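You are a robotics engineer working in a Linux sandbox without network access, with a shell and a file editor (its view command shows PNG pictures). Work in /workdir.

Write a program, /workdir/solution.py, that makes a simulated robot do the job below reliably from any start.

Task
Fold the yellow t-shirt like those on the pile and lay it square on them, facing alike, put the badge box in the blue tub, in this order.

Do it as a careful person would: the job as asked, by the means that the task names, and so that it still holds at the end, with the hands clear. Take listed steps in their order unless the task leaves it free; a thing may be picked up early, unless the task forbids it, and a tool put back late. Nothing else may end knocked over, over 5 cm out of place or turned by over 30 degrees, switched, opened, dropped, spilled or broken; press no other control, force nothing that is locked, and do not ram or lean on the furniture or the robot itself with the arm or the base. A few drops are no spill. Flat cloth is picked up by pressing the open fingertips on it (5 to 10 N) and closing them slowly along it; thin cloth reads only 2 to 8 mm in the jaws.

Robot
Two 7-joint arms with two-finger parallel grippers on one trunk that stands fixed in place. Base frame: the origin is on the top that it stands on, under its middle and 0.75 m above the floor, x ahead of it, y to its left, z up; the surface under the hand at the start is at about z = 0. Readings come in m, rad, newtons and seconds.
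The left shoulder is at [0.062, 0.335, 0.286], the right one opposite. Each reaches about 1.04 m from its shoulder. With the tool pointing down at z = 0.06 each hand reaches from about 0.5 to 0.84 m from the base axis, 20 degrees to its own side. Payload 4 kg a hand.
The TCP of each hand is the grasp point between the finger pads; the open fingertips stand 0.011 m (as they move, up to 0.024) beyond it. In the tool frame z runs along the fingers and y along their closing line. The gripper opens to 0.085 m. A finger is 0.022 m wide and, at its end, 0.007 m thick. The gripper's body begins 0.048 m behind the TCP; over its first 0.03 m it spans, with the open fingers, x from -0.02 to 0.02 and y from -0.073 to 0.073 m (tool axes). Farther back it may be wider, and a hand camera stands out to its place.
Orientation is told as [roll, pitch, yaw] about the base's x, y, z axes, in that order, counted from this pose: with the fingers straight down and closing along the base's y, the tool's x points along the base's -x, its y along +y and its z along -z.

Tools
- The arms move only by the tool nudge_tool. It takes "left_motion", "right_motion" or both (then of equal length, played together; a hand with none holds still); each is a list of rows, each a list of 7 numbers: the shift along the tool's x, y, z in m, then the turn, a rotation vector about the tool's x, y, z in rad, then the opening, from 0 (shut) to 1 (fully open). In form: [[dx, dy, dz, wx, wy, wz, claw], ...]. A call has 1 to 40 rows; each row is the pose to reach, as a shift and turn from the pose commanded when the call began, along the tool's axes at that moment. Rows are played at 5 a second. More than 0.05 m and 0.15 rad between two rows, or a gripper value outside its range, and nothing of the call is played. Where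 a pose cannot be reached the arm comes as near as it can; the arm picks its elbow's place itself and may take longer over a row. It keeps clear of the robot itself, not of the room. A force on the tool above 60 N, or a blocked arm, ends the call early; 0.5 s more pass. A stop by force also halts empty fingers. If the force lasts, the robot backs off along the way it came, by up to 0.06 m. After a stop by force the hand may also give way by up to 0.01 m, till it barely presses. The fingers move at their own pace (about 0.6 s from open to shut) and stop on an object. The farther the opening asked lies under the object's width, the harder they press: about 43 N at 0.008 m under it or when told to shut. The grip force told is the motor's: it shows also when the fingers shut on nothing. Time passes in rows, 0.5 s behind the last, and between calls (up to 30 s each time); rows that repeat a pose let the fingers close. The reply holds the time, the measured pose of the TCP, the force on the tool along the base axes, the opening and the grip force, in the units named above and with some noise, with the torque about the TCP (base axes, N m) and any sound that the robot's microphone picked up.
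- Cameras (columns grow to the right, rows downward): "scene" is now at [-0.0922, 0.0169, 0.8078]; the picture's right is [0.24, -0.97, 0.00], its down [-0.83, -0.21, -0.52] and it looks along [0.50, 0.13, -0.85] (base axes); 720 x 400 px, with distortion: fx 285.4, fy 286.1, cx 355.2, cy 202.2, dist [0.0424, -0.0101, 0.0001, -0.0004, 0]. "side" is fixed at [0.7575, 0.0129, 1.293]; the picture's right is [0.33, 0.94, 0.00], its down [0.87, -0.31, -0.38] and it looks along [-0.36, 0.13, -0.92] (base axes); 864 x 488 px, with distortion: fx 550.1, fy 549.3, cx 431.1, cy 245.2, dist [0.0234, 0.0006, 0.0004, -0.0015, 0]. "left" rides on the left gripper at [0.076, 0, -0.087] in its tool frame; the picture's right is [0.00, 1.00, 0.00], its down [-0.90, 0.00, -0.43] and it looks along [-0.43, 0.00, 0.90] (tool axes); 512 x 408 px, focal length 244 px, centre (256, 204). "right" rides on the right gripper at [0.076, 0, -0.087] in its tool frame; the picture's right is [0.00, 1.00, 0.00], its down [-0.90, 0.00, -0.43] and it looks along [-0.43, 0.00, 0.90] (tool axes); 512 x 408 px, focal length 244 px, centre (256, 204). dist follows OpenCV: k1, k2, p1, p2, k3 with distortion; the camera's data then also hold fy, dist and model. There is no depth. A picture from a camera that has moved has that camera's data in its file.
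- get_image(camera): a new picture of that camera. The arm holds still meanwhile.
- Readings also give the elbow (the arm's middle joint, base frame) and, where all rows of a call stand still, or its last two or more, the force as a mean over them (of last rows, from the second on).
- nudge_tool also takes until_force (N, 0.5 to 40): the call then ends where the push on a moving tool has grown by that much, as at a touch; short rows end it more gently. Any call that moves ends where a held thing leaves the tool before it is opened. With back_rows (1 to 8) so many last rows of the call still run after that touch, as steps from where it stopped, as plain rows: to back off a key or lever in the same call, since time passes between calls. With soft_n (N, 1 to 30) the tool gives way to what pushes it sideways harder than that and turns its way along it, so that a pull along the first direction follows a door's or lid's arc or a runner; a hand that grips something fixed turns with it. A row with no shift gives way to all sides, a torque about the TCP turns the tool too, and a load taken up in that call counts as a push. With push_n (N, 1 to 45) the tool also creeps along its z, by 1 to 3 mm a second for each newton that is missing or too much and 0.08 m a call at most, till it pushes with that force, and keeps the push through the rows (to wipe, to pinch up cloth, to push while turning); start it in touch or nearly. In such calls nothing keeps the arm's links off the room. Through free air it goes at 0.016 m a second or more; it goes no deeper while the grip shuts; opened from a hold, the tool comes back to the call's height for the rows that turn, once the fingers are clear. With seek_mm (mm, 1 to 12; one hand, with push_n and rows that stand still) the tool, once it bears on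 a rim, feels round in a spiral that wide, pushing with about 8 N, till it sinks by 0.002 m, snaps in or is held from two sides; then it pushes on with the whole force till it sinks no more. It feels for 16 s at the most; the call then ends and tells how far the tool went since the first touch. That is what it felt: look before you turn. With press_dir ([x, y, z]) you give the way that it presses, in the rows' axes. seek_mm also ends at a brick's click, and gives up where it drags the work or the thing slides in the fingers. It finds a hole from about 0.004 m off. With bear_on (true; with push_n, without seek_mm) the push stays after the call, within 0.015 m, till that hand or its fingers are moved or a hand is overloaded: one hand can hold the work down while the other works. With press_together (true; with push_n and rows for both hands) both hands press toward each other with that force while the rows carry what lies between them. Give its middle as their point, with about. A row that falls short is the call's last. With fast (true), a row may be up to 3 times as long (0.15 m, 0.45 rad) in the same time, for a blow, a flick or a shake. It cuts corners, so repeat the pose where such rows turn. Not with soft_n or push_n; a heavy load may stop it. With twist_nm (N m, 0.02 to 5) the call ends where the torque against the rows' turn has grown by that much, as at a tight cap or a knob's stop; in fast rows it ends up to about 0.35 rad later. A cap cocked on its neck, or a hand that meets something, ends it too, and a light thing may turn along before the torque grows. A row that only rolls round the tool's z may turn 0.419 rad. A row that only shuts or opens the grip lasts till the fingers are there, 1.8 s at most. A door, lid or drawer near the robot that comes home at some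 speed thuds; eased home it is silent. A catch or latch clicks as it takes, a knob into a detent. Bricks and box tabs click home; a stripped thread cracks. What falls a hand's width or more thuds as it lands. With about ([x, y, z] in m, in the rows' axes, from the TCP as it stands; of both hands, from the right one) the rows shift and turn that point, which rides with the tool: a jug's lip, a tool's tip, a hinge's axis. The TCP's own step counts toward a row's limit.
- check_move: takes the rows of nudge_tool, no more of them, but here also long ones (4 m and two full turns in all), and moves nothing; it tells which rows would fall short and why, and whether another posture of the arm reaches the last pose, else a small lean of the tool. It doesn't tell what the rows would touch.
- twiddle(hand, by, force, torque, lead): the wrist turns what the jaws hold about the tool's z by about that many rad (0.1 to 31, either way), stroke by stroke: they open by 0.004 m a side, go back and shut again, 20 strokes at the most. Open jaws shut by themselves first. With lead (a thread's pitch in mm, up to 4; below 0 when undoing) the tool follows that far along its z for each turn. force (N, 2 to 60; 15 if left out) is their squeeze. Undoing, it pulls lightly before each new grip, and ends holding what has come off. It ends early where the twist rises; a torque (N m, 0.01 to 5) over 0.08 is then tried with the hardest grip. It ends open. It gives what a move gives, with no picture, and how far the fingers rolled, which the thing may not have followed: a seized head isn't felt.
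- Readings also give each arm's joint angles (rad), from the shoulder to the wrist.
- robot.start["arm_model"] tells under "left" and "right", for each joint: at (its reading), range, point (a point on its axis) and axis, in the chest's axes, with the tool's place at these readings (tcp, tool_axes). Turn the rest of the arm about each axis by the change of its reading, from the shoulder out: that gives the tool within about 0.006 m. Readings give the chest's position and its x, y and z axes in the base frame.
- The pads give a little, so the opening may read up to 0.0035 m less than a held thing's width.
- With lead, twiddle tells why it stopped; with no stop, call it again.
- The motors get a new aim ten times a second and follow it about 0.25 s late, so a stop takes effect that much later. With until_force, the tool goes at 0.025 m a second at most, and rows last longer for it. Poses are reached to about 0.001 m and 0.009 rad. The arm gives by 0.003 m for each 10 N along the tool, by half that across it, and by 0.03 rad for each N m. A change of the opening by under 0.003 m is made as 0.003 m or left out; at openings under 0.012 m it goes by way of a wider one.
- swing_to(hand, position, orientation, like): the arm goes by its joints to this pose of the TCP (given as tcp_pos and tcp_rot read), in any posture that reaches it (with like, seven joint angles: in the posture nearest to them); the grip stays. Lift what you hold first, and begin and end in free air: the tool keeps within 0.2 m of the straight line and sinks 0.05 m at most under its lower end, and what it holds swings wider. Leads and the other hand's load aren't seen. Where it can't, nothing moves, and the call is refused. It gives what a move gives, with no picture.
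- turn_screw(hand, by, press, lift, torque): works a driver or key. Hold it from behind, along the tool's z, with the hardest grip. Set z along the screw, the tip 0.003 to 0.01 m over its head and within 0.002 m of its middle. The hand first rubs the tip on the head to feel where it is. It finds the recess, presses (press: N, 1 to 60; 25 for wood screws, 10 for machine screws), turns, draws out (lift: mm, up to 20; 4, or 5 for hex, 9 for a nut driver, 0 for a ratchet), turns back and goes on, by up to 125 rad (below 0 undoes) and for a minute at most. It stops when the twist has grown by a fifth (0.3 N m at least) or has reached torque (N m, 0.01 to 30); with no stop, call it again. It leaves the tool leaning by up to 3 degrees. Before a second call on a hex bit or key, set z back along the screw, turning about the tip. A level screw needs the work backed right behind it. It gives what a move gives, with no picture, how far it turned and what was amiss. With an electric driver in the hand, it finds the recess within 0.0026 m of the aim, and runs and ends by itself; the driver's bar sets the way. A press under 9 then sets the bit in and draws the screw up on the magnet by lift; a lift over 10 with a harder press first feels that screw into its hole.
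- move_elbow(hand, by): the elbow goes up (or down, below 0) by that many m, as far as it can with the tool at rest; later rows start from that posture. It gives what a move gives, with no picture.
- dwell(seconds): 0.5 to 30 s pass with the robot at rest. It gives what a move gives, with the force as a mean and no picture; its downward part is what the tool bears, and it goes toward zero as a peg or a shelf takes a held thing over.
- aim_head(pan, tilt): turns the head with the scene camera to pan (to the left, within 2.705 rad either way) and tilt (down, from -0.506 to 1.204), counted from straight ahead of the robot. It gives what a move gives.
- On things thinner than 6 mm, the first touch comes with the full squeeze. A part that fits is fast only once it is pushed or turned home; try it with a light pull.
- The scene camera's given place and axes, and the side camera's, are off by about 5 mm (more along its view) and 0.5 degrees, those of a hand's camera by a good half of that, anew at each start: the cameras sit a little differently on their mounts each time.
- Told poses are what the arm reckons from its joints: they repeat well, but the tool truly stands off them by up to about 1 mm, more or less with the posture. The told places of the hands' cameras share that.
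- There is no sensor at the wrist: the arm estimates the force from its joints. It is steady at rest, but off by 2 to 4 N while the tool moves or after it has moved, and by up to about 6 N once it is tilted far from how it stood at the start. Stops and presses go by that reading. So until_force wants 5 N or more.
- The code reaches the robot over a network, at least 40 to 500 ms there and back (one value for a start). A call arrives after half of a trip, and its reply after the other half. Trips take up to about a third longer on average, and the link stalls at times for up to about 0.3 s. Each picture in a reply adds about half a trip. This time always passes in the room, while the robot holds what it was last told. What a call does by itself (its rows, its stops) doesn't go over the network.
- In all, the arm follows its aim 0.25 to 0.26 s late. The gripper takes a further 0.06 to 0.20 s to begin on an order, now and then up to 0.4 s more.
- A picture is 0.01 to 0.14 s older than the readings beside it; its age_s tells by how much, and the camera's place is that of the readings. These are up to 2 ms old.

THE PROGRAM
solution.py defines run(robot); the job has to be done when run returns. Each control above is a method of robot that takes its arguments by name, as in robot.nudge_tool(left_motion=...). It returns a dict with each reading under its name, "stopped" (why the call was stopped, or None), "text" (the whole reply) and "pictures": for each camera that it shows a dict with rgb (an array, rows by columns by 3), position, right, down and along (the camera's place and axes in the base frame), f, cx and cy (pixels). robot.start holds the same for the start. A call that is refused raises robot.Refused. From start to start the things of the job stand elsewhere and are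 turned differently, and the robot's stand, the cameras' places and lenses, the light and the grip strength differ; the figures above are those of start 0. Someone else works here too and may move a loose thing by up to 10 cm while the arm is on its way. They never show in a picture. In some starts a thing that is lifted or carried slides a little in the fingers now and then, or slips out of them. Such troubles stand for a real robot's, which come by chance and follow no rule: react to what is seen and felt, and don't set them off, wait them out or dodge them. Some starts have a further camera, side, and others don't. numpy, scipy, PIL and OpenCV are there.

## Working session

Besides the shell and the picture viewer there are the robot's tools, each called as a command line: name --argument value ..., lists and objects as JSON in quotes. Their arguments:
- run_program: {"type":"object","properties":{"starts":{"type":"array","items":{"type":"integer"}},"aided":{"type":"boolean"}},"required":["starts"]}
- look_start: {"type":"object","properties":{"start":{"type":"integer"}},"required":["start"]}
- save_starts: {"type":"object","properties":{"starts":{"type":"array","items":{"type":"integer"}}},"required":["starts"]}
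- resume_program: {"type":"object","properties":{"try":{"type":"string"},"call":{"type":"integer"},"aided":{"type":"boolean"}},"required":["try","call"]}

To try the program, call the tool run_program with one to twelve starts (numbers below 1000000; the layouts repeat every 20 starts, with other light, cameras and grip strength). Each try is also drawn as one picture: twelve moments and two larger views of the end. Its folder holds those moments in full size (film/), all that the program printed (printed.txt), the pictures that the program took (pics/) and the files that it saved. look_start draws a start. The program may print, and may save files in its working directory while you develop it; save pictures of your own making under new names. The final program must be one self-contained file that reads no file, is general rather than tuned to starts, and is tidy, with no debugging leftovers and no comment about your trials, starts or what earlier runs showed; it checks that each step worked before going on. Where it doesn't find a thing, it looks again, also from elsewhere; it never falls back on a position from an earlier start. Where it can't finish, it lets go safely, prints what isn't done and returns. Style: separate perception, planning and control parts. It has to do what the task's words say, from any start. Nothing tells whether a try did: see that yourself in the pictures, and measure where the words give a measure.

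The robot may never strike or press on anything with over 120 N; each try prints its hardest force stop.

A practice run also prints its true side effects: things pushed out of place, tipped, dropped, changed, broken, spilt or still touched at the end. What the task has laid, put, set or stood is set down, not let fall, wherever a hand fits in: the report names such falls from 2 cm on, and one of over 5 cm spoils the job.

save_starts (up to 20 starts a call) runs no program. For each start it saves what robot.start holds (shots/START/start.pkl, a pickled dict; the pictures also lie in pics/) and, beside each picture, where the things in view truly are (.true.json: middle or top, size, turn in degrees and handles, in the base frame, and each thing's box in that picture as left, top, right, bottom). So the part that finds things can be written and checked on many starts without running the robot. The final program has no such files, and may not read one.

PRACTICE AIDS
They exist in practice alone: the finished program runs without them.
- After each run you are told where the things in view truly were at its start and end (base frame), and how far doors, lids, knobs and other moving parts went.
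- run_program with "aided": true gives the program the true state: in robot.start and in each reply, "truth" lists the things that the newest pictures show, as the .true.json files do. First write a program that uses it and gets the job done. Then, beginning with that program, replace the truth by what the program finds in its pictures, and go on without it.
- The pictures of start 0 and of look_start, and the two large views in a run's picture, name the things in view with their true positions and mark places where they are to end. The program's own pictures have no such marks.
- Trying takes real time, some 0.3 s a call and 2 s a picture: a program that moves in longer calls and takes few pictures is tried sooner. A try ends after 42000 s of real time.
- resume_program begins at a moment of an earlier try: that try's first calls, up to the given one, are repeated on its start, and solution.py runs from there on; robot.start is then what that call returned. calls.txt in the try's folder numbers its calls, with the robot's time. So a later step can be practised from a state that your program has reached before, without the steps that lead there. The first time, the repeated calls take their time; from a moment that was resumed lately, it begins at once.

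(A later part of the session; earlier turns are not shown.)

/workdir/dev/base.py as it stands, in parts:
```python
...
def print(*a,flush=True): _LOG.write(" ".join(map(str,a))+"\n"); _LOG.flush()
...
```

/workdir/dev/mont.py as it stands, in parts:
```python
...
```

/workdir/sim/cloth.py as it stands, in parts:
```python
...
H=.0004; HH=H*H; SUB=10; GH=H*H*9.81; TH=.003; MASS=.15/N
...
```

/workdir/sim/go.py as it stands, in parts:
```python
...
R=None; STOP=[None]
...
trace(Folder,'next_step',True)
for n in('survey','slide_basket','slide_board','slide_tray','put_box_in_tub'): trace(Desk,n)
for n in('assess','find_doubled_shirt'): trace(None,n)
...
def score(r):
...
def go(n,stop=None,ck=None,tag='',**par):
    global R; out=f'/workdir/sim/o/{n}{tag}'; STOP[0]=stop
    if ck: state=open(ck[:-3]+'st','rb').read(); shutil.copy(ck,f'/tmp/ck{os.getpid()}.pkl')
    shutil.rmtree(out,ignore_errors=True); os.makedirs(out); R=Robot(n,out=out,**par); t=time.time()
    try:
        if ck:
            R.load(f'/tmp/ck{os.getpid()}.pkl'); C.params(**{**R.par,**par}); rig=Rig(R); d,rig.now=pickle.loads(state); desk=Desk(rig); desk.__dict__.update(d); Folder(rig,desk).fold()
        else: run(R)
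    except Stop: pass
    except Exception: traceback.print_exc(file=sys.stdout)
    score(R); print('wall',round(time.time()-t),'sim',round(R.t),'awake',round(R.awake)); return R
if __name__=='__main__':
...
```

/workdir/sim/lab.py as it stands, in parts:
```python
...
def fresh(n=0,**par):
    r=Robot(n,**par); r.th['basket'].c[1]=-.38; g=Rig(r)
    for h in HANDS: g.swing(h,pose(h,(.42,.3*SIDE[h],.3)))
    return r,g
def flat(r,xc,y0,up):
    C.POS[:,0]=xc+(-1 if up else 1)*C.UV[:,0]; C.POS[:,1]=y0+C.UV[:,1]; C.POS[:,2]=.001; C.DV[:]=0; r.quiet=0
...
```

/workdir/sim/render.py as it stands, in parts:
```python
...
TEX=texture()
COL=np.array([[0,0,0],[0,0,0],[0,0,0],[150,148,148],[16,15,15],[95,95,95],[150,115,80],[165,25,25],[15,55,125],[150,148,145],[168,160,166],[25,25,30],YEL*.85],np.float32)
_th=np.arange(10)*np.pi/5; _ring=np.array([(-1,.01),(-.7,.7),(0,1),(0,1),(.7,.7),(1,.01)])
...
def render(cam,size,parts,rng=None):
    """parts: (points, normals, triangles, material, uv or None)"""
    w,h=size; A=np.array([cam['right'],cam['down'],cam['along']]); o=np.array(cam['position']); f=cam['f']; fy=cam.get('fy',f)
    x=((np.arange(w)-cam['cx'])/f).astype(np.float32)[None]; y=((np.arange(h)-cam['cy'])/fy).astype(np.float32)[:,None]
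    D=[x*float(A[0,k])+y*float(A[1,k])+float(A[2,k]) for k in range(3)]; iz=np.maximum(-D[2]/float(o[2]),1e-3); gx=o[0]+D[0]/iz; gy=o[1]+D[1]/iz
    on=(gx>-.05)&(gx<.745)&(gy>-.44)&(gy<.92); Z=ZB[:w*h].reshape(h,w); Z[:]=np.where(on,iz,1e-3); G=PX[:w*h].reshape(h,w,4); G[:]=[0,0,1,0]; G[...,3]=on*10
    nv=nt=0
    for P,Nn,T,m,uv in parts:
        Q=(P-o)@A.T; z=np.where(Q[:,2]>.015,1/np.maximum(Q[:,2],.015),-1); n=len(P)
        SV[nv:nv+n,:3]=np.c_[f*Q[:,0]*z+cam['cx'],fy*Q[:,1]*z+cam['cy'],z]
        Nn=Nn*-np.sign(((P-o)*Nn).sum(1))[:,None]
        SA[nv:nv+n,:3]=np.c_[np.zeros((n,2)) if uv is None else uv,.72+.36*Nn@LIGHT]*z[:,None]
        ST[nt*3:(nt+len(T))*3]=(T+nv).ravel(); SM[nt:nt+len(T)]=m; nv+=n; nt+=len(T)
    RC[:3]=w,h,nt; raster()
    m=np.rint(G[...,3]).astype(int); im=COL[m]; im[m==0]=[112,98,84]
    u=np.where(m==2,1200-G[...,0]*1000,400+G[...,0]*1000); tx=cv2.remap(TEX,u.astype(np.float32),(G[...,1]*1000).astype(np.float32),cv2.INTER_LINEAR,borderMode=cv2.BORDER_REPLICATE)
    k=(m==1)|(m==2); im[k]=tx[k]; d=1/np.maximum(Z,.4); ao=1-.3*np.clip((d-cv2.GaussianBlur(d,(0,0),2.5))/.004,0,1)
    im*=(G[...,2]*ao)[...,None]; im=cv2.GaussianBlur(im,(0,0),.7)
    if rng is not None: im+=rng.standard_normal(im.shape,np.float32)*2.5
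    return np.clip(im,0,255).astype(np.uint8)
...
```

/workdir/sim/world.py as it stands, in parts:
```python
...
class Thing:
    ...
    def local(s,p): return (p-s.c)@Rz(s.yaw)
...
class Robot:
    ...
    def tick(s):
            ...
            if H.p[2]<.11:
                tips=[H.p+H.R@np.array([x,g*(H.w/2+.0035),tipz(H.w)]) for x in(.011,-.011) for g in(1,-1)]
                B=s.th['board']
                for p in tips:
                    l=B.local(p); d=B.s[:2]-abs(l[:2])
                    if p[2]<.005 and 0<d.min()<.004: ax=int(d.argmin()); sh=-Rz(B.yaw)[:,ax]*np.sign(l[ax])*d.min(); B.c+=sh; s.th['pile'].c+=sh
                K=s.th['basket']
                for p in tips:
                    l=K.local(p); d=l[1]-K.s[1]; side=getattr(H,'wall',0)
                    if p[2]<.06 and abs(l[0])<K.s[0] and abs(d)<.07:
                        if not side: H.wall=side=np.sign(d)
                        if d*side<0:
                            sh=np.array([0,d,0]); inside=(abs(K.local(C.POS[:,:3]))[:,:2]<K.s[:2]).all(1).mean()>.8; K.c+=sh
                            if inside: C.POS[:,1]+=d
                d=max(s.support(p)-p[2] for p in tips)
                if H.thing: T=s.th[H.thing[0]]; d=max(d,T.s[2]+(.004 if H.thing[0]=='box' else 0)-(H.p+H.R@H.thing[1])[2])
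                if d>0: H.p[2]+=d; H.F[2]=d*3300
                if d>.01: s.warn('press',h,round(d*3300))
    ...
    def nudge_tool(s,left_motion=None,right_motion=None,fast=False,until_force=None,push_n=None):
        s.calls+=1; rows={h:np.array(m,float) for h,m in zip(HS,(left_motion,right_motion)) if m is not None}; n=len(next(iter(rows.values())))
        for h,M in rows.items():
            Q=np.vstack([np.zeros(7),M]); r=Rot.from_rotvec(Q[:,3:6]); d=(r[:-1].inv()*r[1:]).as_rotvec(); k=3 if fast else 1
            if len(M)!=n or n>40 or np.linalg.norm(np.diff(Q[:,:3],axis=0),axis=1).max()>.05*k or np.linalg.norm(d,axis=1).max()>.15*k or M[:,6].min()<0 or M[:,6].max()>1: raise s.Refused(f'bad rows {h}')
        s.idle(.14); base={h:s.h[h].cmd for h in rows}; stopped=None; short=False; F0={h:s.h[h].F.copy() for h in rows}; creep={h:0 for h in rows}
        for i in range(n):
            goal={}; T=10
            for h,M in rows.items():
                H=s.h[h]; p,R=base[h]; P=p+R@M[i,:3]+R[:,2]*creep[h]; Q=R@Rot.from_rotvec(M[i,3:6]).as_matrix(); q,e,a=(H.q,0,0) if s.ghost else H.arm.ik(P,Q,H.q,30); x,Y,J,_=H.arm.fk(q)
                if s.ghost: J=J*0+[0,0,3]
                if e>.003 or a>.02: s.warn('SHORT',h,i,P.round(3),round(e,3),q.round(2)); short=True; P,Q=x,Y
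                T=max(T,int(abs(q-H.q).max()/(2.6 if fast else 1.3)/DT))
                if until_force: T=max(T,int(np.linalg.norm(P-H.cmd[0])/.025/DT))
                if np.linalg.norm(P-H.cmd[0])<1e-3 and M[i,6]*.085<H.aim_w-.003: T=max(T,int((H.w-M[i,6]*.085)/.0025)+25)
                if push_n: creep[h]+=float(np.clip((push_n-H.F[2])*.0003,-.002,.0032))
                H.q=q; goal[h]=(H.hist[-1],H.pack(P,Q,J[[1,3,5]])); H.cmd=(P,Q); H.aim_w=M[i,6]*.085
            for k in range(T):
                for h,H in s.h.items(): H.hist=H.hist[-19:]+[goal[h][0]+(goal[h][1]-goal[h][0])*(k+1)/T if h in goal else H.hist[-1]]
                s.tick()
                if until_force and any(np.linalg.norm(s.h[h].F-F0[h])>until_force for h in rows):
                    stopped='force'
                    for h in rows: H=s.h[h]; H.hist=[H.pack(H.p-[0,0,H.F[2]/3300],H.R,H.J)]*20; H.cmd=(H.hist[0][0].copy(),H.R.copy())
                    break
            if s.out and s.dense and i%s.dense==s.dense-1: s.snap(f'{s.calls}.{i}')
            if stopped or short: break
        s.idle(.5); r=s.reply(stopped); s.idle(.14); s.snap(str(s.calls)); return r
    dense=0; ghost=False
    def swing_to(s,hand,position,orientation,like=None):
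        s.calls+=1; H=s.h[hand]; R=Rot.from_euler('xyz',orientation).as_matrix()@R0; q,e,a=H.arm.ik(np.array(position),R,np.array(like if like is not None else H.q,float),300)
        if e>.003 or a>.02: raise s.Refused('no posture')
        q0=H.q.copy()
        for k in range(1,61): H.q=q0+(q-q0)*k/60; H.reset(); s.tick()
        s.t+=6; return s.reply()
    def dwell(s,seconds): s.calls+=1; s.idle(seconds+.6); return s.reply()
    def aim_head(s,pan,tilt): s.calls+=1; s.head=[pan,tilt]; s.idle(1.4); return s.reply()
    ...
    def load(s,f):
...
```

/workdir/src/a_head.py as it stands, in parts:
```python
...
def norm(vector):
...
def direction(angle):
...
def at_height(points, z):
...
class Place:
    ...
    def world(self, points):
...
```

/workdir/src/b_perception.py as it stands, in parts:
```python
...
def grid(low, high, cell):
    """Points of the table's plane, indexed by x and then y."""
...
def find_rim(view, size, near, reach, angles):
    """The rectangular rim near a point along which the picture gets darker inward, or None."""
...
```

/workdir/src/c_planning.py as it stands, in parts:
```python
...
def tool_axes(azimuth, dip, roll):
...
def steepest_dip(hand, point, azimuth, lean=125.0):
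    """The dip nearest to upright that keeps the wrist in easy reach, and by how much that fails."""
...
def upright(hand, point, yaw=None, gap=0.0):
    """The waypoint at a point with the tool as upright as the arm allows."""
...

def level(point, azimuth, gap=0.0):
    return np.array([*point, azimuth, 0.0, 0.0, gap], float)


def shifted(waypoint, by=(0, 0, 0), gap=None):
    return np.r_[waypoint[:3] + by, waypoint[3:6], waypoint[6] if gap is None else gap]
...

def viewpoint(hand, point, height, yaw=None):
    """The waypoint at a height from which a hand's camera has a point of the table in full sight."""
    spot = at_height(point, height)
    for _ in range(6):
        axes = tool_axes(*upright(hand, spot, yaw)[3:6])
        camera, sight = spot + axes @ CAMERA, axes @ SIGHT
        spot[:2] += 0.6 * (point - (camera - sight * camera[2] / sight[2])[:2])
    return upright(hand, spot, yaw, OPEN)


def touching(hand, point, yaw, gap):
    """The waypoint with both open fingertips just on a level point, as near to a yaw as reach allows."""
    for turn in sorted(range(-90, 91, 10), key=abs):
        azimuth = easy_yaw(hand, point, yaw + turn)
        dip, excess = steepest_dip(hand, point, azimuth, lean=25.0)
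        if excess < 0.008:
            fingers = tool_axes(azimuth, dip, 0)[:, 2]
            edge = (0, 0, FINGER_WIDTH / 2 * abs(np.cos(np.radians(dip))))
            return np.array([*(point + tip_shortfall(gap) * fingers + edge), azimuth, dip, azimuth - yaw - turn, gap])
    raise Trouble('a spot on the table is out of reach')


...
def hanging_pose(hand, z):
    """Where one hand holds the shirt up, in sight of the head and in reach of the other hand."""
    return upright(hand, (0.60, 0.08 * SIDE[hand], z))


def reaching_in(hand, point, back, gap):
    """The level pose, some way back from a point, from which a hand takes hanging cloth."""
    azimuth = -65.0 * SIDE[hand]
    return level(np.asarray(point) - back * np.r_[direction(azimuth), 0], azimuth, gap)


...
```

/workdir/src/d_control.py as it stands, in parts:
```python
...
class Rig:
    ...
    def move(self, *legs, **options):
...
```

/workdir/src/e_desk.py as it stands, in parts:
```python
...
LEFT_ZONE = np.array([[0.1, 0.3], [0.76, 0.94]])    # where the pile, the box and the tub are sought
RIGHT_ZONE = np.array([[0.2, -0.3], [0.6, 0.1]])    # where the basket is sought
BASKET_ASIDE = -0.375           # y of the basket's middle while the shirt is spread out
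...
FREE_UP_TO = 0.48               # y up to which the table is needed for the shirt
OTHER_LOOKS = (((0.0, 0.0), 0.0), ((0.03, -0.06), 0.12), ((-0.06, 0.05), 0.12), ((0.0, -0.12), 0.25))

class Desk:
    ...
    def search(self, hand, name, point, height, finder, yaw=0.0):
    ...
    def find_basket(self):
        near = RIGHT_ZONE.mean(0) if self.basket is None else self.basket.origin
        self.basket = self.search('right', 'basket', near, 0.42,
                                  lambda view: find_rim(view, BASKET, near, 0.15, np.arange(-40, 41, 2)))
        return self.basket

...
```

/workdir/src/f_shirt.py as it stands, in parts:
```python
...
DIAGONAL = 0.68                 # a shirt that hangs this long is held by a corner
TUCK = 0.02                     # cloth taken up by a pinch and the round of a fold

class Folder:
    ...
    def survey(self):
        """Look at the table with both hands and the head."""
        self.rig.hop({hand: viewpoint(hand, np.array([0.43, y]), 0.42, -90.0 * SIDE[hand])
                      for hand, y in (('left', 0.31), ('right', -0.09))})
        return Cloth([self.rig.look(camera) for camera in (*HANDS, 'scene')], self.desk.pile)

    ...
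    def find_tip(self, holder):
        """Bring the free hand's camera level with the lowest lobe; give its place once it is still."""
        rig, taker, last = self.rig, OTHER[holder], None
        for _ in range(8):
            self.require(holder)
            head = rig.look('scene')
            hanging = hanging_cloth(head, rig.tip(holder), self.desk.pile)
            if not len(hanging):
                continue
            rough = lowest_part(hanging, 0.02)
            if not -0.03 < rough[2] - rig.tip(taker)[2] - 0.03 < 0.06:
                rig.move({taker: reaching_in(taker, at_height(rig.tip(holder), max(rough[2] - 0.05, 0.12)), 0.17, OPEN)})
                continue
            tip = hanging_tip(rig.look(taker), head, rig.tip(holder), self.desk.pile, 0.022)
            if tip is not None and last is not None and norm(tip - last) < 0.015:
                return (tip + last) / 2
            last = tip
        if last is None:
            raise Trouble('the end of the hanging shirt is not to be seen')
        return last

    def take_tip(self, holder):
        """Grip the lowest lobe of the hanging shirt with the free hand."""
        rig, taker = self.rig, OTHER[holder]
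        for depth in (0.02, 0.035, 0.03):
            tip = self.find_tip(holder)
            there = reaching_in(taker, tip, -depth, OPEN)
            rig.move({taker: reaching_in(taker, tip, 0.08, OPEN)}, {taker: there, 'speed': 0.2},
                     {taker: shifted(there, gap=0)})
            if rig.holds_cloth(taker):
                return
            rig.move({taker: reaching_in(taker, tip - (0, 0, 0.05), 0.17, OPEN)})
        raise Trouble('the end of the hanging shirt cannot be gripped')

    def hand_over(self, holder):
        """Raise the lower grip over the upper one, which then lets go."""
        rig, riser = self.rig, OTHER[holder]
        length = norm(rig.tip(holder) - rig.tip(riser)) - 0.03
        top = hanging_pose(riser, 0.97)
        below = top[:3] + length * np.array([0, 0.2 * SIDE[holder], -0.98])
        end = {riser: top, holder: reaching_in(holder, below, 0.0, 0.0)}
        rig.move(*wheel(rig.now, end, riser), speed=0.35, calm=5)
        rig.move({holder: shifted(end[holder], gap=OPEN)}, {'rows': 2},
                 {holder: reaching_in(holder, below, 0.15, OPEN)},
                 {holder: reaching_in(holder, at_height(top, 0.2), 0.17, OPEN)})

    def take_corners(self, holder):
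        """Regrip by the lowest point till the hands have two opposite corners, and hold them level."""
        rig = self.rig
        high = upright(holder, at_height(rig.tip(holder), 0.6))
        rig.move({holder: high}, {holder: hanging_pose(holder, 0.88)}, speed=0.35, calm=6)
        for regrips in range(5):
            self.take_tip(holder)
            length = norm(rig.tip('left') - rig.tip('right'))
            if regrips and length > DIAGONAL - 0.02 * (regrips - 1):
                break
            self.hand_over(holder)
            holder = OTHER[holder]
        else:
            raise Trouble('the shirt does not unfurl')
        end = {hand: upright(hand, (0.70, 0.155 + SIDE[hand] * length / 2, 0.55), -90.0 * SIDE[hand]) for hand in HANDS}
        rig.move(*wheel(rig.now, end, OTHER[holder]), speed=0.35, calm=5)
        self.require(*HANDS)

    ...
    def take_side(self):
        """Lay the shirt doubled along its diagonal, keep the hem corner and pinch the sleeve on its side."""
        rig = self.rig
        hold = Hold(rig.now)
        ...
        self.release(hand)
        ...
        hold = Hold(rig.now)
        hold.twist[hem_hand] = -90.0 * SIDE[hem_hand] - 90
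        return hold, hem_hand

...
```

```bash
cd /workdir/sim; sed -i 's/\[15,55,125\],\[150,148,145\]/[15,55,125],[95,93,90]/' render.py; python - <<'EOF'
s=open('/workdir/sim/render.py').read()
s=s.replace("ao=1-.3*np.clip","ao=1-.3*(m!=10)*np.clip")
open('/workdir/sim/render.py','w').write(s)
EOF
(timeout 500 python go.py 3 "stop='spread'" > a.txt 2>&1 &  timeout 500 python go.py 6 "stop='spread'" > b.txt 2>&1; wait); tail -50 a.txt; tail -50 b.txt
```

```text
[19] t=32/1 survey None
[31] t=49/1 slide_tray None
!! [36] t=57.6 hand touches basket 13
!! [43] t=66.8 SHORT right 0 [ 0.174 -0.352  0.627] 0.033 [-0.14 -0.46  0.    1.1   0.02  2.01  0.16]
[43] t=68 slide_basket TROUBLE an arm did not get to its place
Traceback (most recent call last):
  File "/workdir/sim/go.py", line 48, in go
    else: run(R)
          ~~~^^^
  File "/workdir/src/f_shirt.py", line 257, in run
    desk.make_room()
    ~~~~~~~~~~~~~~^^
  File "/workdir/src/e_desk.py", line 136, in make_room
    self.slide_basket(BASKET_ASIDE)
    ~~~~~~~~~~~~~~~~~^^^^^^^^^^^^^^
  File "/workdir/sim/go.py", line 21, in w
    try: r=fn(*a,**k)
           ~~^^^^^^^^
  File "/workdir/src/e_desk.py", line 87, in slide_basket
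    basket = self.find_basket()
  File "/workdir/src/e_desk.py", line 36, in find_basket
    self.basket = self.search('right', 'basket', near, 0.42,
                  ~~~~~~~~~~~^^^^^^^^^^^^^^^^^^^^^^^^^^^^^^^
  File "/workdir/src/e_desk.py", line 23, in search
    self.rig.hop({hand: viewpoint(hand, np.add(point, shift), height + rise, yaw)})
    ~~~~~~~~~~~~^^^^^^^^^^^^^^^^^^^^^^^^^^^^^^^^^^^^^^^^^^^^^^^^^^^^^^^^^^^^^^^^^^^
  File "/workdir/src/d_control.py", line 115, in hop
    self.move(*route, goals, *legs)
    ~~~~~~~~~^^^^^^^^^^^^^^^^^^^^^^
  File "/workdir/src/d_control.py", line 106, in move
    raise Trouble('an arm did not get to its place')
Trouble: an arm did not get to its place
RESULT x -0.103 0.135 y -0.978 -0.818 size [0.238 0.159] neck [ 0.011 -0.887] top 0.11
{'basket': [0.0, 0.0, 0.0], 'board': [0.0, 0.0, 0.0], 'pile': [0.0, 0.0, 0.0], 'box': [0.049, 0.07, 0.0], 'tub': [0.0, 0.0, 0.0], 'tray': [0.037, 0.066, 0.0]}
wall 18 sim 68 awake 15
[19] t=32/1 survey None
!! [27] t=41.0 hand touches box 3
!! [37] t=57.0 hand touches box 3
[41] t=64/1 slide_tray None
!! [46] t=72.4 hand touches basket 14
!! [53] t=81.7 SHORT right 0 [ 0.174 -0.352  0.627] 0.033 [-0.14 -0.47  0.    1.1   0.02  2.01  0.16]
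[53] t=83 slide_basket TROUBLE an arm did not get to its place
Traceback (most recent call last):
  File "/workdir/sim/go.py", line 48, in go
    else: run(R)
          ~~~^^^
  File "/workdir/src/f_shirt.py", line 257, in run
    desk.make_room()
    ~~~~~~~~~~~~~~^^
  File "/workdir/src/e_desk.py", line 136, in make_room
    self.slide_basket(BASKET_ASIDE)
    ~~~~~~~~~~~~~~~~~^^^^^^^^^^^^^^
  File "/workdir/sim/go.py", line 21, in w
    try: r=fn(*a,**k)
           ~~^^^^^^^^
  File "/workdir/src/e_desk.py", line 87, in slide_basket
    basket = self.find_basket()
  File "/workdir/src/e_desk.py", line 36, in find_basket
    self.basket = self.search('right', 'basket', near, 0.42,
                  ~~~~~~~~~~~^^^^^^^^^^^^^^^^^^^^^^^^^^^^^^^
  File "/workdir/src/e_desk.py", line 23, in search
    self.rig.hop({hand: viewpoint(hand, np.add(point, shift), height + rise, yaw)})
    ~~~~~~~~~~~~^^^^^^^^^^^^^^^^^^^^^^^^^^^^^^^^^^^^^^^^^^^^^^^^^^^^^^^^^^^^^^^^^^^
  File "/workdir/src/d_control.py", line 115, in hop
    self.move(*route, goals, *legs)
    ~~~~~~~~~^^^^^^^^^^^^^^^^^^^^^^
  File "/workdir/src/d_control.py", line 106, in move
    raise Trouble('an arm did not get to its place')
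Trouble: an arm did not get to its place
RESULT x -0.155 0.076 y -0.976 -0.796 size [0.23 0.18] neck [-0.041 -0.961] top 0.081
{'basket': [0.0, 0.0, 0.0], 'board': [0.0, 0.0, 0.0], 'pile': [0.0, 0.0, 0.0], 'box': [0.083, 0.091, 0.0], 'tub': [0.0, 0.0, 0.0], 'tray': [0.081, 0.082, 0.0]}
wall 18 sim 83 awake 13
```

```bash
cd /workdir; python - <<'EOF'
s=open('src/c_planning.py').read()
a=s.index("def viewpoint("); b=s.index("def touching(")
s=s[:a]+'''def viewpoint(hand, point, height, yaw=None):
    """The waypoint at a height from which a hand's camera has a point of the table in full sight."""
    def miss(spot):
        waypoint = upright(hand, at_height(spot, height), yaw)
        axes = tool_axes(*waypoint[3:6])
        camera, sight = waypoint[:3] + axes @ CAMERA, axes @ SIGHT
        cramped = max(0.29 - norm(spot - SHOULDER[hand][:2]), 0)
        return norm(point - (camera - sight * camera[2] / sight[2])[:2]) + 10 * cramped

    best = np.asarray(point, float)
    for step in (0.08, 0.08, 0.04, 0.02, 0.01):
        best = min(best + grid((-step, -step), (1.5 * step, 1.5 * step), step).reshape(-1, 2), key=miss)
    return upright(hand, at_height(best, height), yaw, OPEN)


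'''+s[b:]
open('src/c_planning.py','w').write(s)
s=open('src/e_desk.py').read()
s=s.replace("((0.03, -0.06), 0.12), ((-0.06, 0.05), 0.12), ((0.0, -0.12), 0.25))","((0.03, -0.06), 0.08), ((-0.06, 0.05), 0.08), ((0.0, -0.12), 0.14))")
open('src/e_desk.py','w').write(s)
s=open('sim/go.py').read()
s=s.replace("for n in('survey','slide_basket'","for n in('survey','find_basket','slide_basket'")
open('sim/go.py','w').write(s)
EOF
cd sim; python go.py 6 "stop='slide_basket'" | tail; python mont.py 3 512 'o/6/0*right.png'
```

```text
    self.basket = self.search('right', 'basket', near, 0.42,
                  ~~~~~~~~~~~^^^^^^^^^^^^^^^^^^^^^^^^^^^^^^^
                              lambda view: find_rim(view, BASKET, near, 0.15, np.arange(-40, 41, 2)))
                              ^^^^^^^^^^^^^^^^^^^^^^^^^^^^^^^^^^^^^^^^^^^^^^^^^^^^^^^^^^^^^^^^^^^^^^^
  File "/workdir/src/e_desk.py", line 27, in search
    raise Trouble(f'the {name} is not to be seen')
Trouble: the basket is not to be seen
RESULT x -0.158 0.076 y -0.971 -0.805 size [0.234 0.166] neck [-0.046 -0.947] top 0.094
{'basket': [0.0, 0.0, 0.0], 'board': [0.0, 0.0, 0.0], 'pile': [0.0, 0.0, 0.0], 'box': [0.083, 0.091, 0.0], 'tub': [0.0, 0.0, 0.0], 'tray': [0.081, 0.082, 0.0]}
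wall 20 sim 83 awake 16
```

View /workdir/sim/v.png

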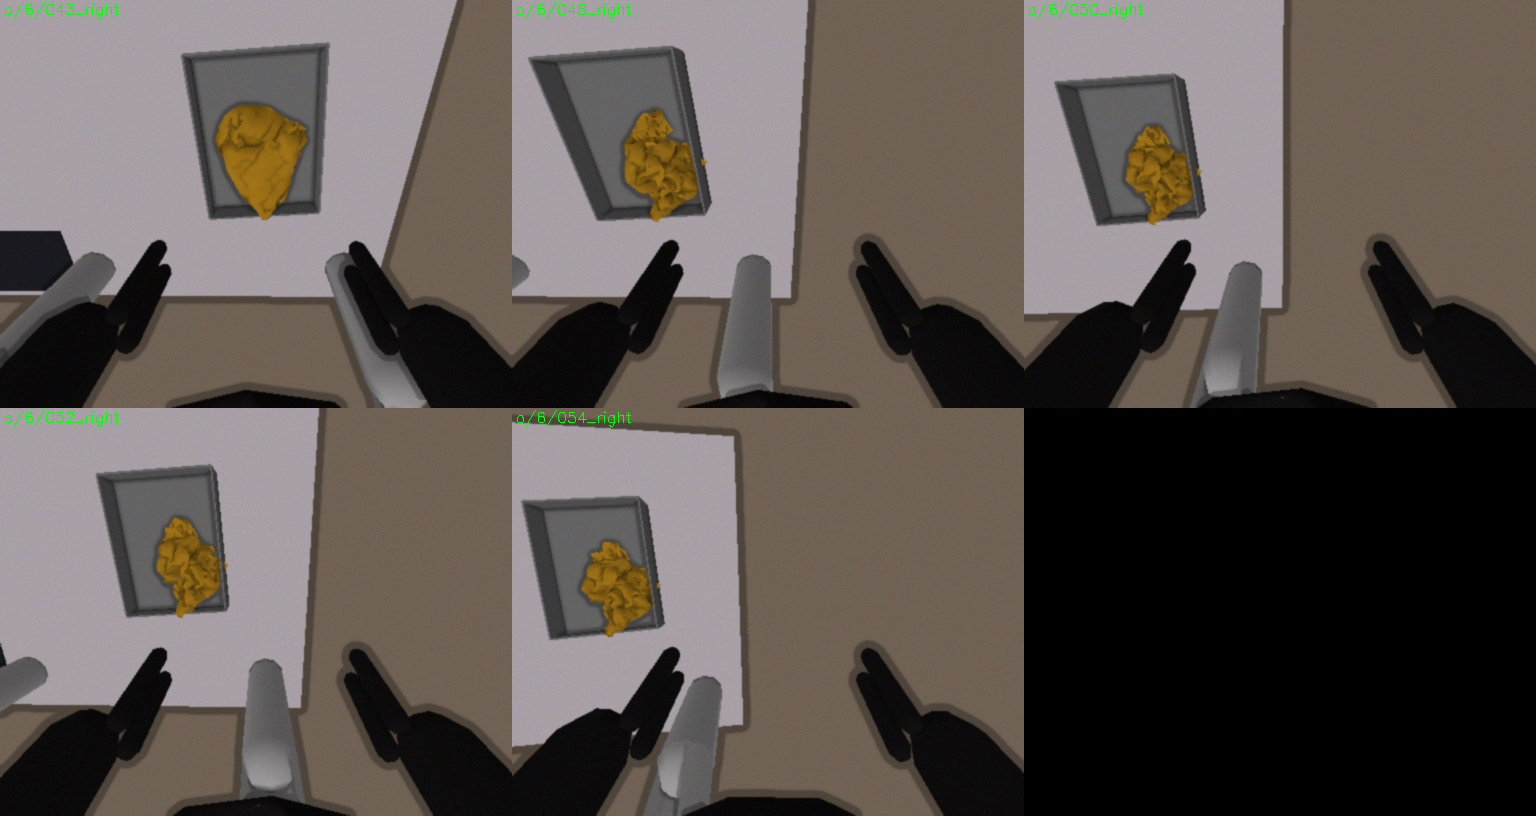

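```bash
cd /workdir; python - <<'EOF'
s=open('sim/world.py').read()
s=s.replace("l=K.local(p); d=l[1]-K.s[1]; side=getattr(H,'wall',0)","l=K.local(p); d=l[0]-K.s[0]; side=getattr(H,'wall',0)").replace("if p[2]<.06 and abs(l[0])<K.s[0] and abs(d)<.07:","if p[2]<.06 and abs(l[1])<K.s[1] and abs(d)<.07:")
open('sim/world.py','w').write(s)
s=open('src/e_desk.py').read()
s=s.replace("RIGHT_ZONE = np.array([[0.2, -0.3], [0.6, 0.1]])    # where the basket is sought","RIGHT_ZONE = np.array([[0.2, -0.45], [0.6, 0.05]])  # where the basket's middle is sought")
s=s.replace("""        near = RIGHT_ZONE.mean(0) if self.basket is None else self.basket.origin
        self.basket = self.search('right', 'basket', near, 0.42,
                                  lambda view: find_rim(view, BASKET, near, 0.15, np.arange(-40, 41, 2)))
""","""        middle = RIGHT_ZONE.mean(0)
        self.basket = self.search('right', 'basket', self.basket.origin if self.basket else middle, 0.42,
                                  lambda view: find_rim(view, BASKET, middle, 0.25, np.arange(-40, 41, 2)))
""")
open('src/e_desk.py','w').write(s)
EOF
cd sim; (timeout 500 python go.py 3 "stop='spread'" > a.txt 2>&1 &  timeout 500 python go.py 6 "stop='spread'" > b.txt 2>&1; wait); tail -70 a.txt; tail -70 b.txt
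```

```text
[38] t=64/10 find_basket B([ 0.405 -0.369] 4 [0.31 0.24 0.06])
[38] t=64/10 slide_basket None
[42] t=67/10 assess (heap,None)
[46] t=74/14 pick_up right {'right': [0.06, 0.26]}
[53] t=81/21 find_tip [ 0.585 -0.046  0.535] {'right': [0.06, 0.26]}
[54] t=84/24 take_tip None {'left': [0.17, 0.66], 'right': [0.06, 0.26]}
!! [56] t=89.8 SHORT right 10 [ 0.518 -0.096  0.2  ] 0.0 [ 0.1   1.02  0.32  2.23 -1.93  1.85  3.02]
[56] t=91 hand_over TROUBLE an arm did not get to its place
[56] t=91 take_corners TROUBLE an arm did not get to its place
[56] t=91 next_step TROUBLE an arm did not get to its place
Trying again: an arm did not get to its place.
!! [57] t=91.0 SHORT right 1 [ 0.476 -0.212  0.262] 0.02 [ 0.2   0.17  0.49  2.5  -1.93  0.89  2.55]
[57] t=92 put_down TROUBLE an arm did not get to its place
Traceback (most recent call last):
  File "/workdir/src/f_shirt.py", line 239, in fold
    if self.next_step():
       ~~~~~~~~~~~~~~^^
  File "/workdir/sim/go.py", line 21, in w
    try: r=fn(*a,**k)
           ~~^^^^^^^^
  File "/workdir/src/f_shirt.py", line 232, in next_step
    self.take_corners(self.pick_up(cloth))
    ~~~~~~~~~~~~~~~~~^^^^^^^^^^^^^^^^^^^^^
  File "/workdir/sim/go.py", line 21, in w
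    try: r=fn(*a,**k)
           ~~^^^^^^^^
  File "/workdir/src/f_shirt.py", line 126, in take_corners
    self.hand_over(holder)
    ~~~~~~~~~~~~~~^^^^^^^^
  File "/workdir/sim/go.py", line 21, in w
    try: r=fn(*a,**k)
           ~~^^^^^^^^
  File "/workdir/src/f_shirt.py", line 112, in hand_over
    rig.move({holder: shifted(end[holder], gap=OPEN)}, {'rows': 2},
    ~~~~~~~~^^^^^^^^^^^^^^^^^^^^^^^^^^^^^^^^^^^^^^^^^^^^^^^^^^^^^^^
  File "/workdir/src/d_control.py", line 106, in move
    raise Trouble('an arm did not get to its place')
Trouble: an arm did not get to its place

During handling of the above exception, another exception occurred:

Traceback (most recent call last):
  File "/workdir/sim/go.py", line 48, in go
    else: run(R)
          ~~~^^^
  File "/workdir/src/f_shirt.py", line 258, in run
    folder.fold()
    ~~~~~~~~~~~^^
  File "/workdir/src/f_shirt.py", line 243, in fold
    self.put_down()
    ~~~~~~~~~~~~~^^
  File "/workdir/sim/go.py", line 21, in w
    try: r=fn(*a,**k)
           ~~^^^^^^^^
  File "/workdir/src/f_shirt.py", line 44, in put_down
    self.rig.hop({hand: upright(hand, (0.42, 0.45 * SIDE[hand], 0.35), gap=OPEN)})
    ~~~~~~~~~~~~^^^^^^^^^^^^^^^^^^^^^^^^^^^^^^^^^^^^^^^^^^^^^^^^^^^^^^^^^^^^^^^^^^
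  File "/workdir/src/d_control.py", line 115, in hop
    self.move(*route, goals, *legs)
    ~~~~~~~~~^^^^^^^^^^^^^^^^^^^^^^
  File "/workdir/src/d_control.py", line 106, in move
    raise Trouble('an arm did not get to its place')
Trouble: an arm did not get to its place
RESULT x 0.139 0.252 y -0.733 -0.584 size [0.114 0.149] neck [ 0.219 -0.629] top 0.982
{'basket': [0.0, -0.275, 0.0], 'board': [0.0, 0.0, 0.0], 'pile': [0.0, 0.0, 0.0], 'box': [0.049, 0.07, 0.0], 'tub': [0.0, 0.0, 0.0], 'tray': [0.037, 0.067, 0.0]}
wall 21 sim 92 awake 32
[48] t=79/11 find_basket B([ 0.408 -0.372] 4 [0.31 0.24 0.06])
[48] t=79/11 slide_basket None
[52] t=81/11 assess (heap,None)
[56] t=89/15 pick_up right {'right': [0.08, 0.41]}
[63] t=96/22 find_tip [ 0.623 -0.006  0.587] {'right': [0.08, 0.41]}
[64] t=99/25 take_tip None {'left': [-0.17, 0.67], 'right': [0.08, 0.41]}
!! [66] t=104.5 SHORT right 11 [ 0.518 -0.096  0.2  ] 0.0 [ 0.1   1.02  0.33  2.23 -1.93  1.86  3.02]
[66] t=105 hand_over TROUBLE an arm did not get to its place
[66] t=105 take_corners TROUBLE an arm did not get to its place
[66] t=105 next_step TROUBLE an arm did not get to its place
Trying again: an arm did not get to its place.
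!! [67] t=105.7 SHORT right 1 [ 0.476 -0.212  0.262] 0.02 [ 0.21  0.17  0.49  2.5  -1.93  0.9   2.55]
[67] t=107 put_down TROUBLE an arm did not get to its place
Traceback (most recent call last):
  File "/workdir/src/f_shirt.py", line 239, in fold
    if self.next_step():
       ~~~~~~~~~~~~~~^^
  File "/workdir/sim/go.py", line 21, in w
    try: r=fn(*a,**k)
           ~~^^^^^^^^
  File "/workdir/src/f_shirt.py", line 232, in next_step
    self.take_corners(self.pick_up(cloth))
    ~~~~~~~~~~~~~~~~~^^^^^^^^^^^^^^^^^^^^^
  File "/workdir/sim/go.py", line 21, in w
    try: r=fn(*a,**k)
           ~~^^^^^^^^
  File "/workdir/src/f_shirt.py", line 126, in take_corners
    self.hand_over(holder)
    ~~~~~~~~~~~~~~^^^^^^^^
  File "/workdir/sim/go.py", line 21, in w
    try: r=fn(*a,**k)
           ~~^^^^^^^^
  File "/workdir/src/f_shirt.py", line 112, in hand_over
    rig.move({holder: shifted(end[holder], gap=OPEN)}, {'rows': 2},
    ~~~~~~~~^^^^^^^^^^^^^^^^^^^^^^^^^^^^^^^^^^^^^^^^^^^^^^^^^^^^^^^
  File "/workdir/src/d_control.py", line 106, in move
    raise Trouble('an arm did not get to its place')
Trouble: an arm did not get to its place

During handling of the above exception, another exception occurred:

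Traceback (most recent call last):
  File "/workdir/sim/go.py", line 48, in go
    else: run(R)
          ~~~^^^
  File "/workdir/src/f_shirt.py", line 258, in run
    folder.fold()
    ~~~~~~~~~~~^^
  File "/workdir/src/f_shirt.py", line 243, in fold
    self.put_down()
    ~~~~~~~~~~~~~^^
  File "/workdir/sim/go.py", line 21, in w
    try: r=fn(*a,**k)
           ~~^^^^^^^^
  File "/workdir/src/f_shirt.py", line 44, in put_down
    self.rig.hop({hand: upright(hand, (0.42, 0.45 * SIDE[hand], 0.35), gap=OPEN)})
    ~~~~~~~~~~~~^^^^^^^^^^^^^^^^^^^^^^^^^^^^^^^^^^^^^^^^^^^^^^^^^^^^^^^^^^^^^^^^^^
  File "/workdir/src/d_control.py", line 115, in hop
    self.move(*route, goals, *legs)
    ~~~~~~~~~^^^^^^^^^^^^^^^^^^^^^^
  File "/workdir/src/d_control.py", line 106, in move
    raise Trouble('an arm did not get to its place')
Trouble: an arm did not get to its place
RESULT x 0.101 0.279 y -0.716 -0.596 size [0.178 0.12 ] neck [ 0.197 -0.657] top 0.993
{'basket': [0.0, -0.266, 0.0], 'board': [0.0, 0.0, 0.0], 'pile': [0.0, 0.0, 0.0], 'box': [0.083, 0.091, 0.0], 'tub': [0.0, 0.0, 0.0], 'tray': [0.081, 0.082, 0.0]}
wall 26 sim 107 awake 33
```

```bash
cd /workdir; python - <<'EOF'
s=open('src/c_planning.py').read()
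s=s.replace('''def level(point, azimuth, gap=0.0):
    return np.array([*point, azimuth, 0.0, 0.0, gap], float)


''','')
s=s.replace('''    return upright(hand, (0.60, 0.08 * SIDE[hand], z))
''','''    point, azimuth = (0.60, 0.08 * SIDE[hand], z), -45.0 * SIDE[hand]
    return np.array([*point, azimuth, steepest_dip(hand, point, azimuth)[0], 0.0, 0.0])
''')
s=s.replace('''    """The level pose, some way back from a point, from which a hand takes hanging cloth."""
    azimuth = -65.0 * SIDE[hand]
    return level(np.asarray(point) - back * np.r_[direction(azimuth), 0], azimuth, gap)
''','''    """The level pose, camera down and some way back from a point, in which a hand takes hanging cloth."""
    azimuth = -65.0 * SIDE[hand]
    return np.array([*(point - back * np.r_[direction(azimuth), 0]), azimuth, 0.0, -180.0 * SIDE[hand], gap])
''')
open('src/c_planning.py','w').write(s)
s=open('src/f_shirt.py').read()
s=s.replace("-90.0 * SIDE[hand])","90.0 * SIDE[hand])").replace("hold.twist[hem_hand] = -90.0 * SIDE[hem_hand] - 90","hold.twist[hem_hand] = 90.0 * SIDE[hem_hand] - 90")
s=s.replace("""            if not -0.03 < rough[2] - rig.tip(taker)[2] - 0.03 < 0.06:
                rig.move({taker: reaching_in(taker, at_height(rig.tip(holder), max(rough[2] - 0.05, 0.12)), 0.17, OPEN)})
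                continue
""","""            height = max(rough[2] + 0.02, LOWEST_REACH)
            if abs(height - rig.tip(taker)[2]) > 0.05:
                rig.move({taker: reaching_in(taker, at_height(rig.tip(holder), height), 0.17, OPEN)})
                continue
""")
s=s.replace("rig.move({taker: reaching_in(taker, tip - (0, 0, 0.05), 0.17, OPEN)})","rig.move({taker: reaching_in(taker, tip, 0.17, OPEN)})")
s=s.replace("at_height(top, 0.2), 0.17","at_height(top, 0.26), 0.17")
s=s.replace("TUCK = 0.02 ","LOWEST_REACH = 0.18             # z under which a level hand's camera would meet the basket\nTUCK = 0.02 ")
s=s.replace("hanging_pose(holder, 0.88)","hanging_pose(holder, 0.85)")
open('src/f_shirt.py','w').write(s)
s=open('sim/world.py').read()
s=s.replace("                H.q=q; goal[h]=","                s.qlog.append((s.calls,h,q.copy(),q-H.q)); H.q=q; goal[h]=").replace("    dense=0; ghost=False","    dense=0; ghost=False; qlog=[]")
open('sim/world.py','w').write(s)
s=open('sim/go.py').read()
s=s.replace("traceback.print_exc(file=sys.stdout)","print(traceback.format_exc()[-700:])")
s=s.replace("    score(R); print","""    for h in HANDS:
        Q=np.array([q for c,k,q,d in R.qlog if k==h]); D=[(abs(d).max().round(2),c,int(abs(d).argmax())) for c,k,q,d in R.qlog if k==h]; print(h,'q',Q.min(0).round(1),Q.max(0).round(1),'steps',sorted({c:(float(a),c,j) for a,c,j in sorted(D)}.values())[::-1][:4])
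    score(R); print""")
open('sim/go.py','w').write(s)
EOF
cd sim; python -c "
import pickle; print(pickle.load(open('/workdir/shots/0/start.pkl','rb'))['arm_model']['left']['range'])"; (timeout 500 python go.py 3 "stop='spread'" > a.txt 2>&1 &  timeout 500 python go.py 6 "stop='spread'" > b.txt 2>&1; wait); tail -60 a.txt; tail -60 b.txt
```

```text
[[-3.05433, 3.05433], [-2.19911, 2.19911], [-3.05433, 3.05433], [0.03491, 2.53073], [-3.05433, 3.05433], [-2.04204, 2.04204], [-3.05433, 3.05433]]
Trying again: the end of the hanging shirt is not to be seen.
[275] t=354/286 put_down None {}
[279] t=358/289 assess (heap,None)
[283] t=364/296 pinch None {'right': [-0.13, 0.46]}
[283] t=364/296 pick_up right {'right': [-0.13, 0.46]}
[292] t=371 find_tip TROUBLE the end of the hanging shirt is not to be seen
[292] t=371 take_tip TROUBLE the end of the hanging shirt is not to be seen
[292] t=371 take_corners TROUBLE the end of the hanging shirt is not to be seen
[292] t=371 next_step TROUBLE the end of the hanging shirt is not to be seen
Trying again: the end of the hanging shirt is not to be seen.
[295] t=380/311 put_down None {}
[299] t=383/314 assess (heap,None)
[303] t=389/321 pinch None {'right': [-0.2, 0.36]}
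[303] t=389/321 pick_up right {'right': [-0.2, 0.36]}
[312] t=396 find_tip TROUBLE the end of the hanging shirt is not to be seen
[312] t=396 take_tip TROUBLE the end of the hanging shirt is not to be seen
[312] t=396 take_corners TROUBLE the end of the hanging shirt is not to be seen
[312] t=396 next_step TROUBLE the end of the hanging shirt is not to be seen
Trying again: the end of the hanging shirt is not to be seen.
[315] t=405/336 put_down None {}
[319] t=408/339 assess (heap,None)
[323] t=414/346 pinch None {'right': [-0.24, 0.3]}
[323] t=414/346 pick_up right {'right': [-0.24, 0.3]}
[332] t=421 find_tip TROUBLE the end of the hanging shirt is not to be seen
[332] t=421 take_tip TROUBLE the end of the hanging shirt is not to be seen
[332] t=421 take_corners TROUBLE the end of the hanging shirt is not to be seen
[332] t=421 next_step TROUBLE the end of the hanging shirt is not to be seen
Trying again: the end of the hanging shirt is not to be seen.
[335] t=430/361 put_down None {}
[339] t=433/364 assess (heap,None)
[341] t=436 pinch TROUBLE a spot on the table is out of reach
[341] t=436 pick_up TROUBLE a spot on the table is out of reach
[341] t=436 next_step TROUBLE a spot on the table is out of reach
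Trying again: a spot on the table is out of reach.
[342] t=438/369 put_down None {}
[346] t=441 next_step TROUBLE the shirt is not to be seen
Trying again: the shirt is not to be seen.
!! [347] t=442.6 SHORT right 3 [ 0.43  -0.12   0.517] 0.015 [ 0.59  0.36  0.15  0.73 -0.06  2.01 -2.04]
[347] t=443 put_down TROUBLE an arm did not get to its place
orkdir/src/f_shirt.py", line 245, in fold
    self.put_down()
    ~~~~~~~~~~~~~^^
  File "/workdir/sim/go.py", line 21, in w
    try: r=fn(*a,**k)
           ~~^^^^^^^^
  File "/workdir/src/f_shirt.py", line 47, in put_down
    self.release(*HANDS)
    ~~~~~~~~~~~~^^^^^^^^
  File "/workdir/src/f_shirt.py", line 36, in release
    self.rig.move(loose, {'rows': 1}, {hand: shifted(loose[hand], (0, 0, 0.11)) for hand in hands}, speed=0.25)
    ~~~~~~~~~~~~~^^^^^^^^^^^^^^^^^^^^^^^^^^^^^^^^^^^^^^^^^^^^^^^^^^^^^^^^^^^^^^^^^^^^^^^^^^^^^^^^^^^^^^^^^^^^^^
  File "/workdir/src/d_control.py", line 106, in move
    raise Trouble('an arm did not get to its place')
Trouble: an arm did not get to its place

left q [-0.9 -0.2 -0.5  0.6 -2.2  0.6 -1.6] [0.7 1.1 1.1 2.4 0.1 2.  0.8] steps [(0.5, 220, 5), (0.43, 214, 4), (0.41, 108, 4), (0.4, 43, 6)]
right q [-0.6 -0.4 -0.4  0.6 -2.3  0.3 -2.1] [0.9 0.8 0.5 2.5 0.3 2.  1.2] steps [(0.53, 213, 4), (0.42, 109, 4), (0.33, 294, 4), (0.33, 254, 4)]
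RESULT x -0.03 0.062 y -0.787 -0.719 size [0.092 0.068] neck [ 0.007 -0.754] top 0.048
{'basket': [0.0, -0.275, 0.0], 'board': [0.0, 0.0, 0.0], 'pile': [0.0, 0.0, 0.0], 'box': [0.049, 0.07, 0.0], 'tub': [0.0, 0.0, 0.0], 'tray': [0.037, 0.067, 0.0]}
wall 444 sim 443 awake 375
[131] t=174 take_tip TROUBLE the end of the hanging shirt is not to be seen
[131] t=174 take_corners TROUBLE the end of the hanging shirt is not to be seen
[131] t=174 next_step TROUBLE the end of the hanging shirt is not to be seen
Trying again: the end of the hanging shirt is not to be seen.
[134] t=183/101 put_down None {}
[138] t=186/104 assess (heap,None)
[142] t=193/111 pinch None {'right': [0.12, 0.27]}
[142] t=193/111 pick_up right {'right': [0.12, 0.27]}
[151] t=199 find_tip TROUBLE the end of the hanging shirt is not to be seen
[151] t=199 take_tip TROUBLE the end of the hanging shirt is not to be seen
[151] t=199 take_corners TROUBLE the end of the hanging shirt is not to be seen
[151] t=199 next_step TROUBLE the end of the hanging shirt is not to be seen
Trying again: the end of the hanging shirt is not to be seen.
[154] t=208/126 put_down None {}
[158] t=211/129 assess (heap,None)
[162] t=217/136 pinch None {'right': [-0.15, 0.41]}
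[162] t=217/136 pick_up right {'right': [-0.15, 0.41]}
[171] t=224 find_tip TROUBLE the end of the hanging shirt is not to be seen
[171] t=224 take_tip TROUBLE the end of the hanging shirt is not to be seen
[171] t=224 take_corners TROUBLE the end of the hanging shirt is not to be seen
[171] t=224 next_step TROUBLE the end of the hanging shirt is not to be seen
Trying again: the end of the hanging shirt is not to be seen.
[174] t=233/151 put_down None {}
[178] t=236/154 assess (heap,None)
[180] t=239 pinch TROUBLE a spot on the table is out of reach
[180] t=239 pick_up TROUBLE a spot on the table is out of reach
[180] t=239 next_step TROUBLE a spot on the table is out of reach
Trying again: a spot on the table is out of reach.
[181] t=241/160 put_down None {}
[185] t=244/163 assess (heap,None)
[187] t=247 pinch TROUBLE a spot on the table is out of reach
[187] t=247 pick_up TROUBLE a spot on the table is out of reach
[187] t=247 next_step TROUBLE a spot on the table is out of reach
Trying again: a spot on the table is out of reach.
[188] t=249/168 put_down None {}
[192] t=253 next_step TROUBLE the shirt is not to be seen
Trying again: the shirt is not to be seen.
!! [193] t=254.0 SHORT right 3 [ 0.43  -0.12   0.517] 0.014 [ 0.59  0.36  0.15  0.73 -0.06  2.01 -2.05]
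[193] t=255 put_down TROUBLE an arm did not get to its place
orkdir/src/f_shirt.py", line 245, in fold
    self.put_down()
    ~~~~~~~~~~~~~^^
  File "/workdir/sim/go.py", line 21, in w
    try: r=fn(*a,**k)
           ~~^^^^^^^^
  File "/workdir/src/f_shirt.py", line 47, in put_down
    self.release(*HANDS)
    ~~~~~~~~~~~~^^^^^^^^
  File "/workdir/src/f_shirt.py", line 36, in release
    self.rig.move(loose, {'rows': 1}, {hand: shifted(loose[hand], (0, 0, 0.11)) for hand in hands}, speed=0.25)
    ~~~~~~~~~~~~~^^^^^^^^^^^^^^^^^^^^^^^^^^^^^^^^^^^^^^^^^^^^^^^^^^^^^^^^^^^^^^^^^^^^^^^^^^^^^^^^^^^^^^^^^^^^^^
  File "/workdir/src/d_control.py", line 106, in move
    raise Trouble('an arm did not get to its place')
Trouble: an arm did not get to its place

left q [-0.9 -0.2 -0.6  0.6 -1.9  0.6 -1.7] [0.3 1.1 0.9 2.4 0.2 2.  1.1] steps [(0.44, 53, 5), (0.37, 92, 4), (0.36, 159, 6), (0.36, 139, 6)]
right q [-0.3 -0.2 -0.3  0.6 -2.   0.4 -2.1] [0.7 0.8 0.4 2.2 0.2 2.  1.2] steps [(0.42, 93, 4), (0.33, 173, 4), (0.33, 153, 4), (0.33, 133, 4)]
RESULT x -0.019 0.057 y -0.772 -0.704 size [0.076 0.068] neck [ 0.023 -0.723] top 0.043
{'basket': [0.0, -0.266, 0.0], 'board': [0.0, 0.0, 0.0], 'pile': [0.0, 0.0, 0.0], 'box': [0.083, 0.091, 0.0], 'tub': [0.0, 0.0, 0.0], 'tray': [0.081, 0.082, 0.0]}
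wall 302 sim 255 awake 173
```

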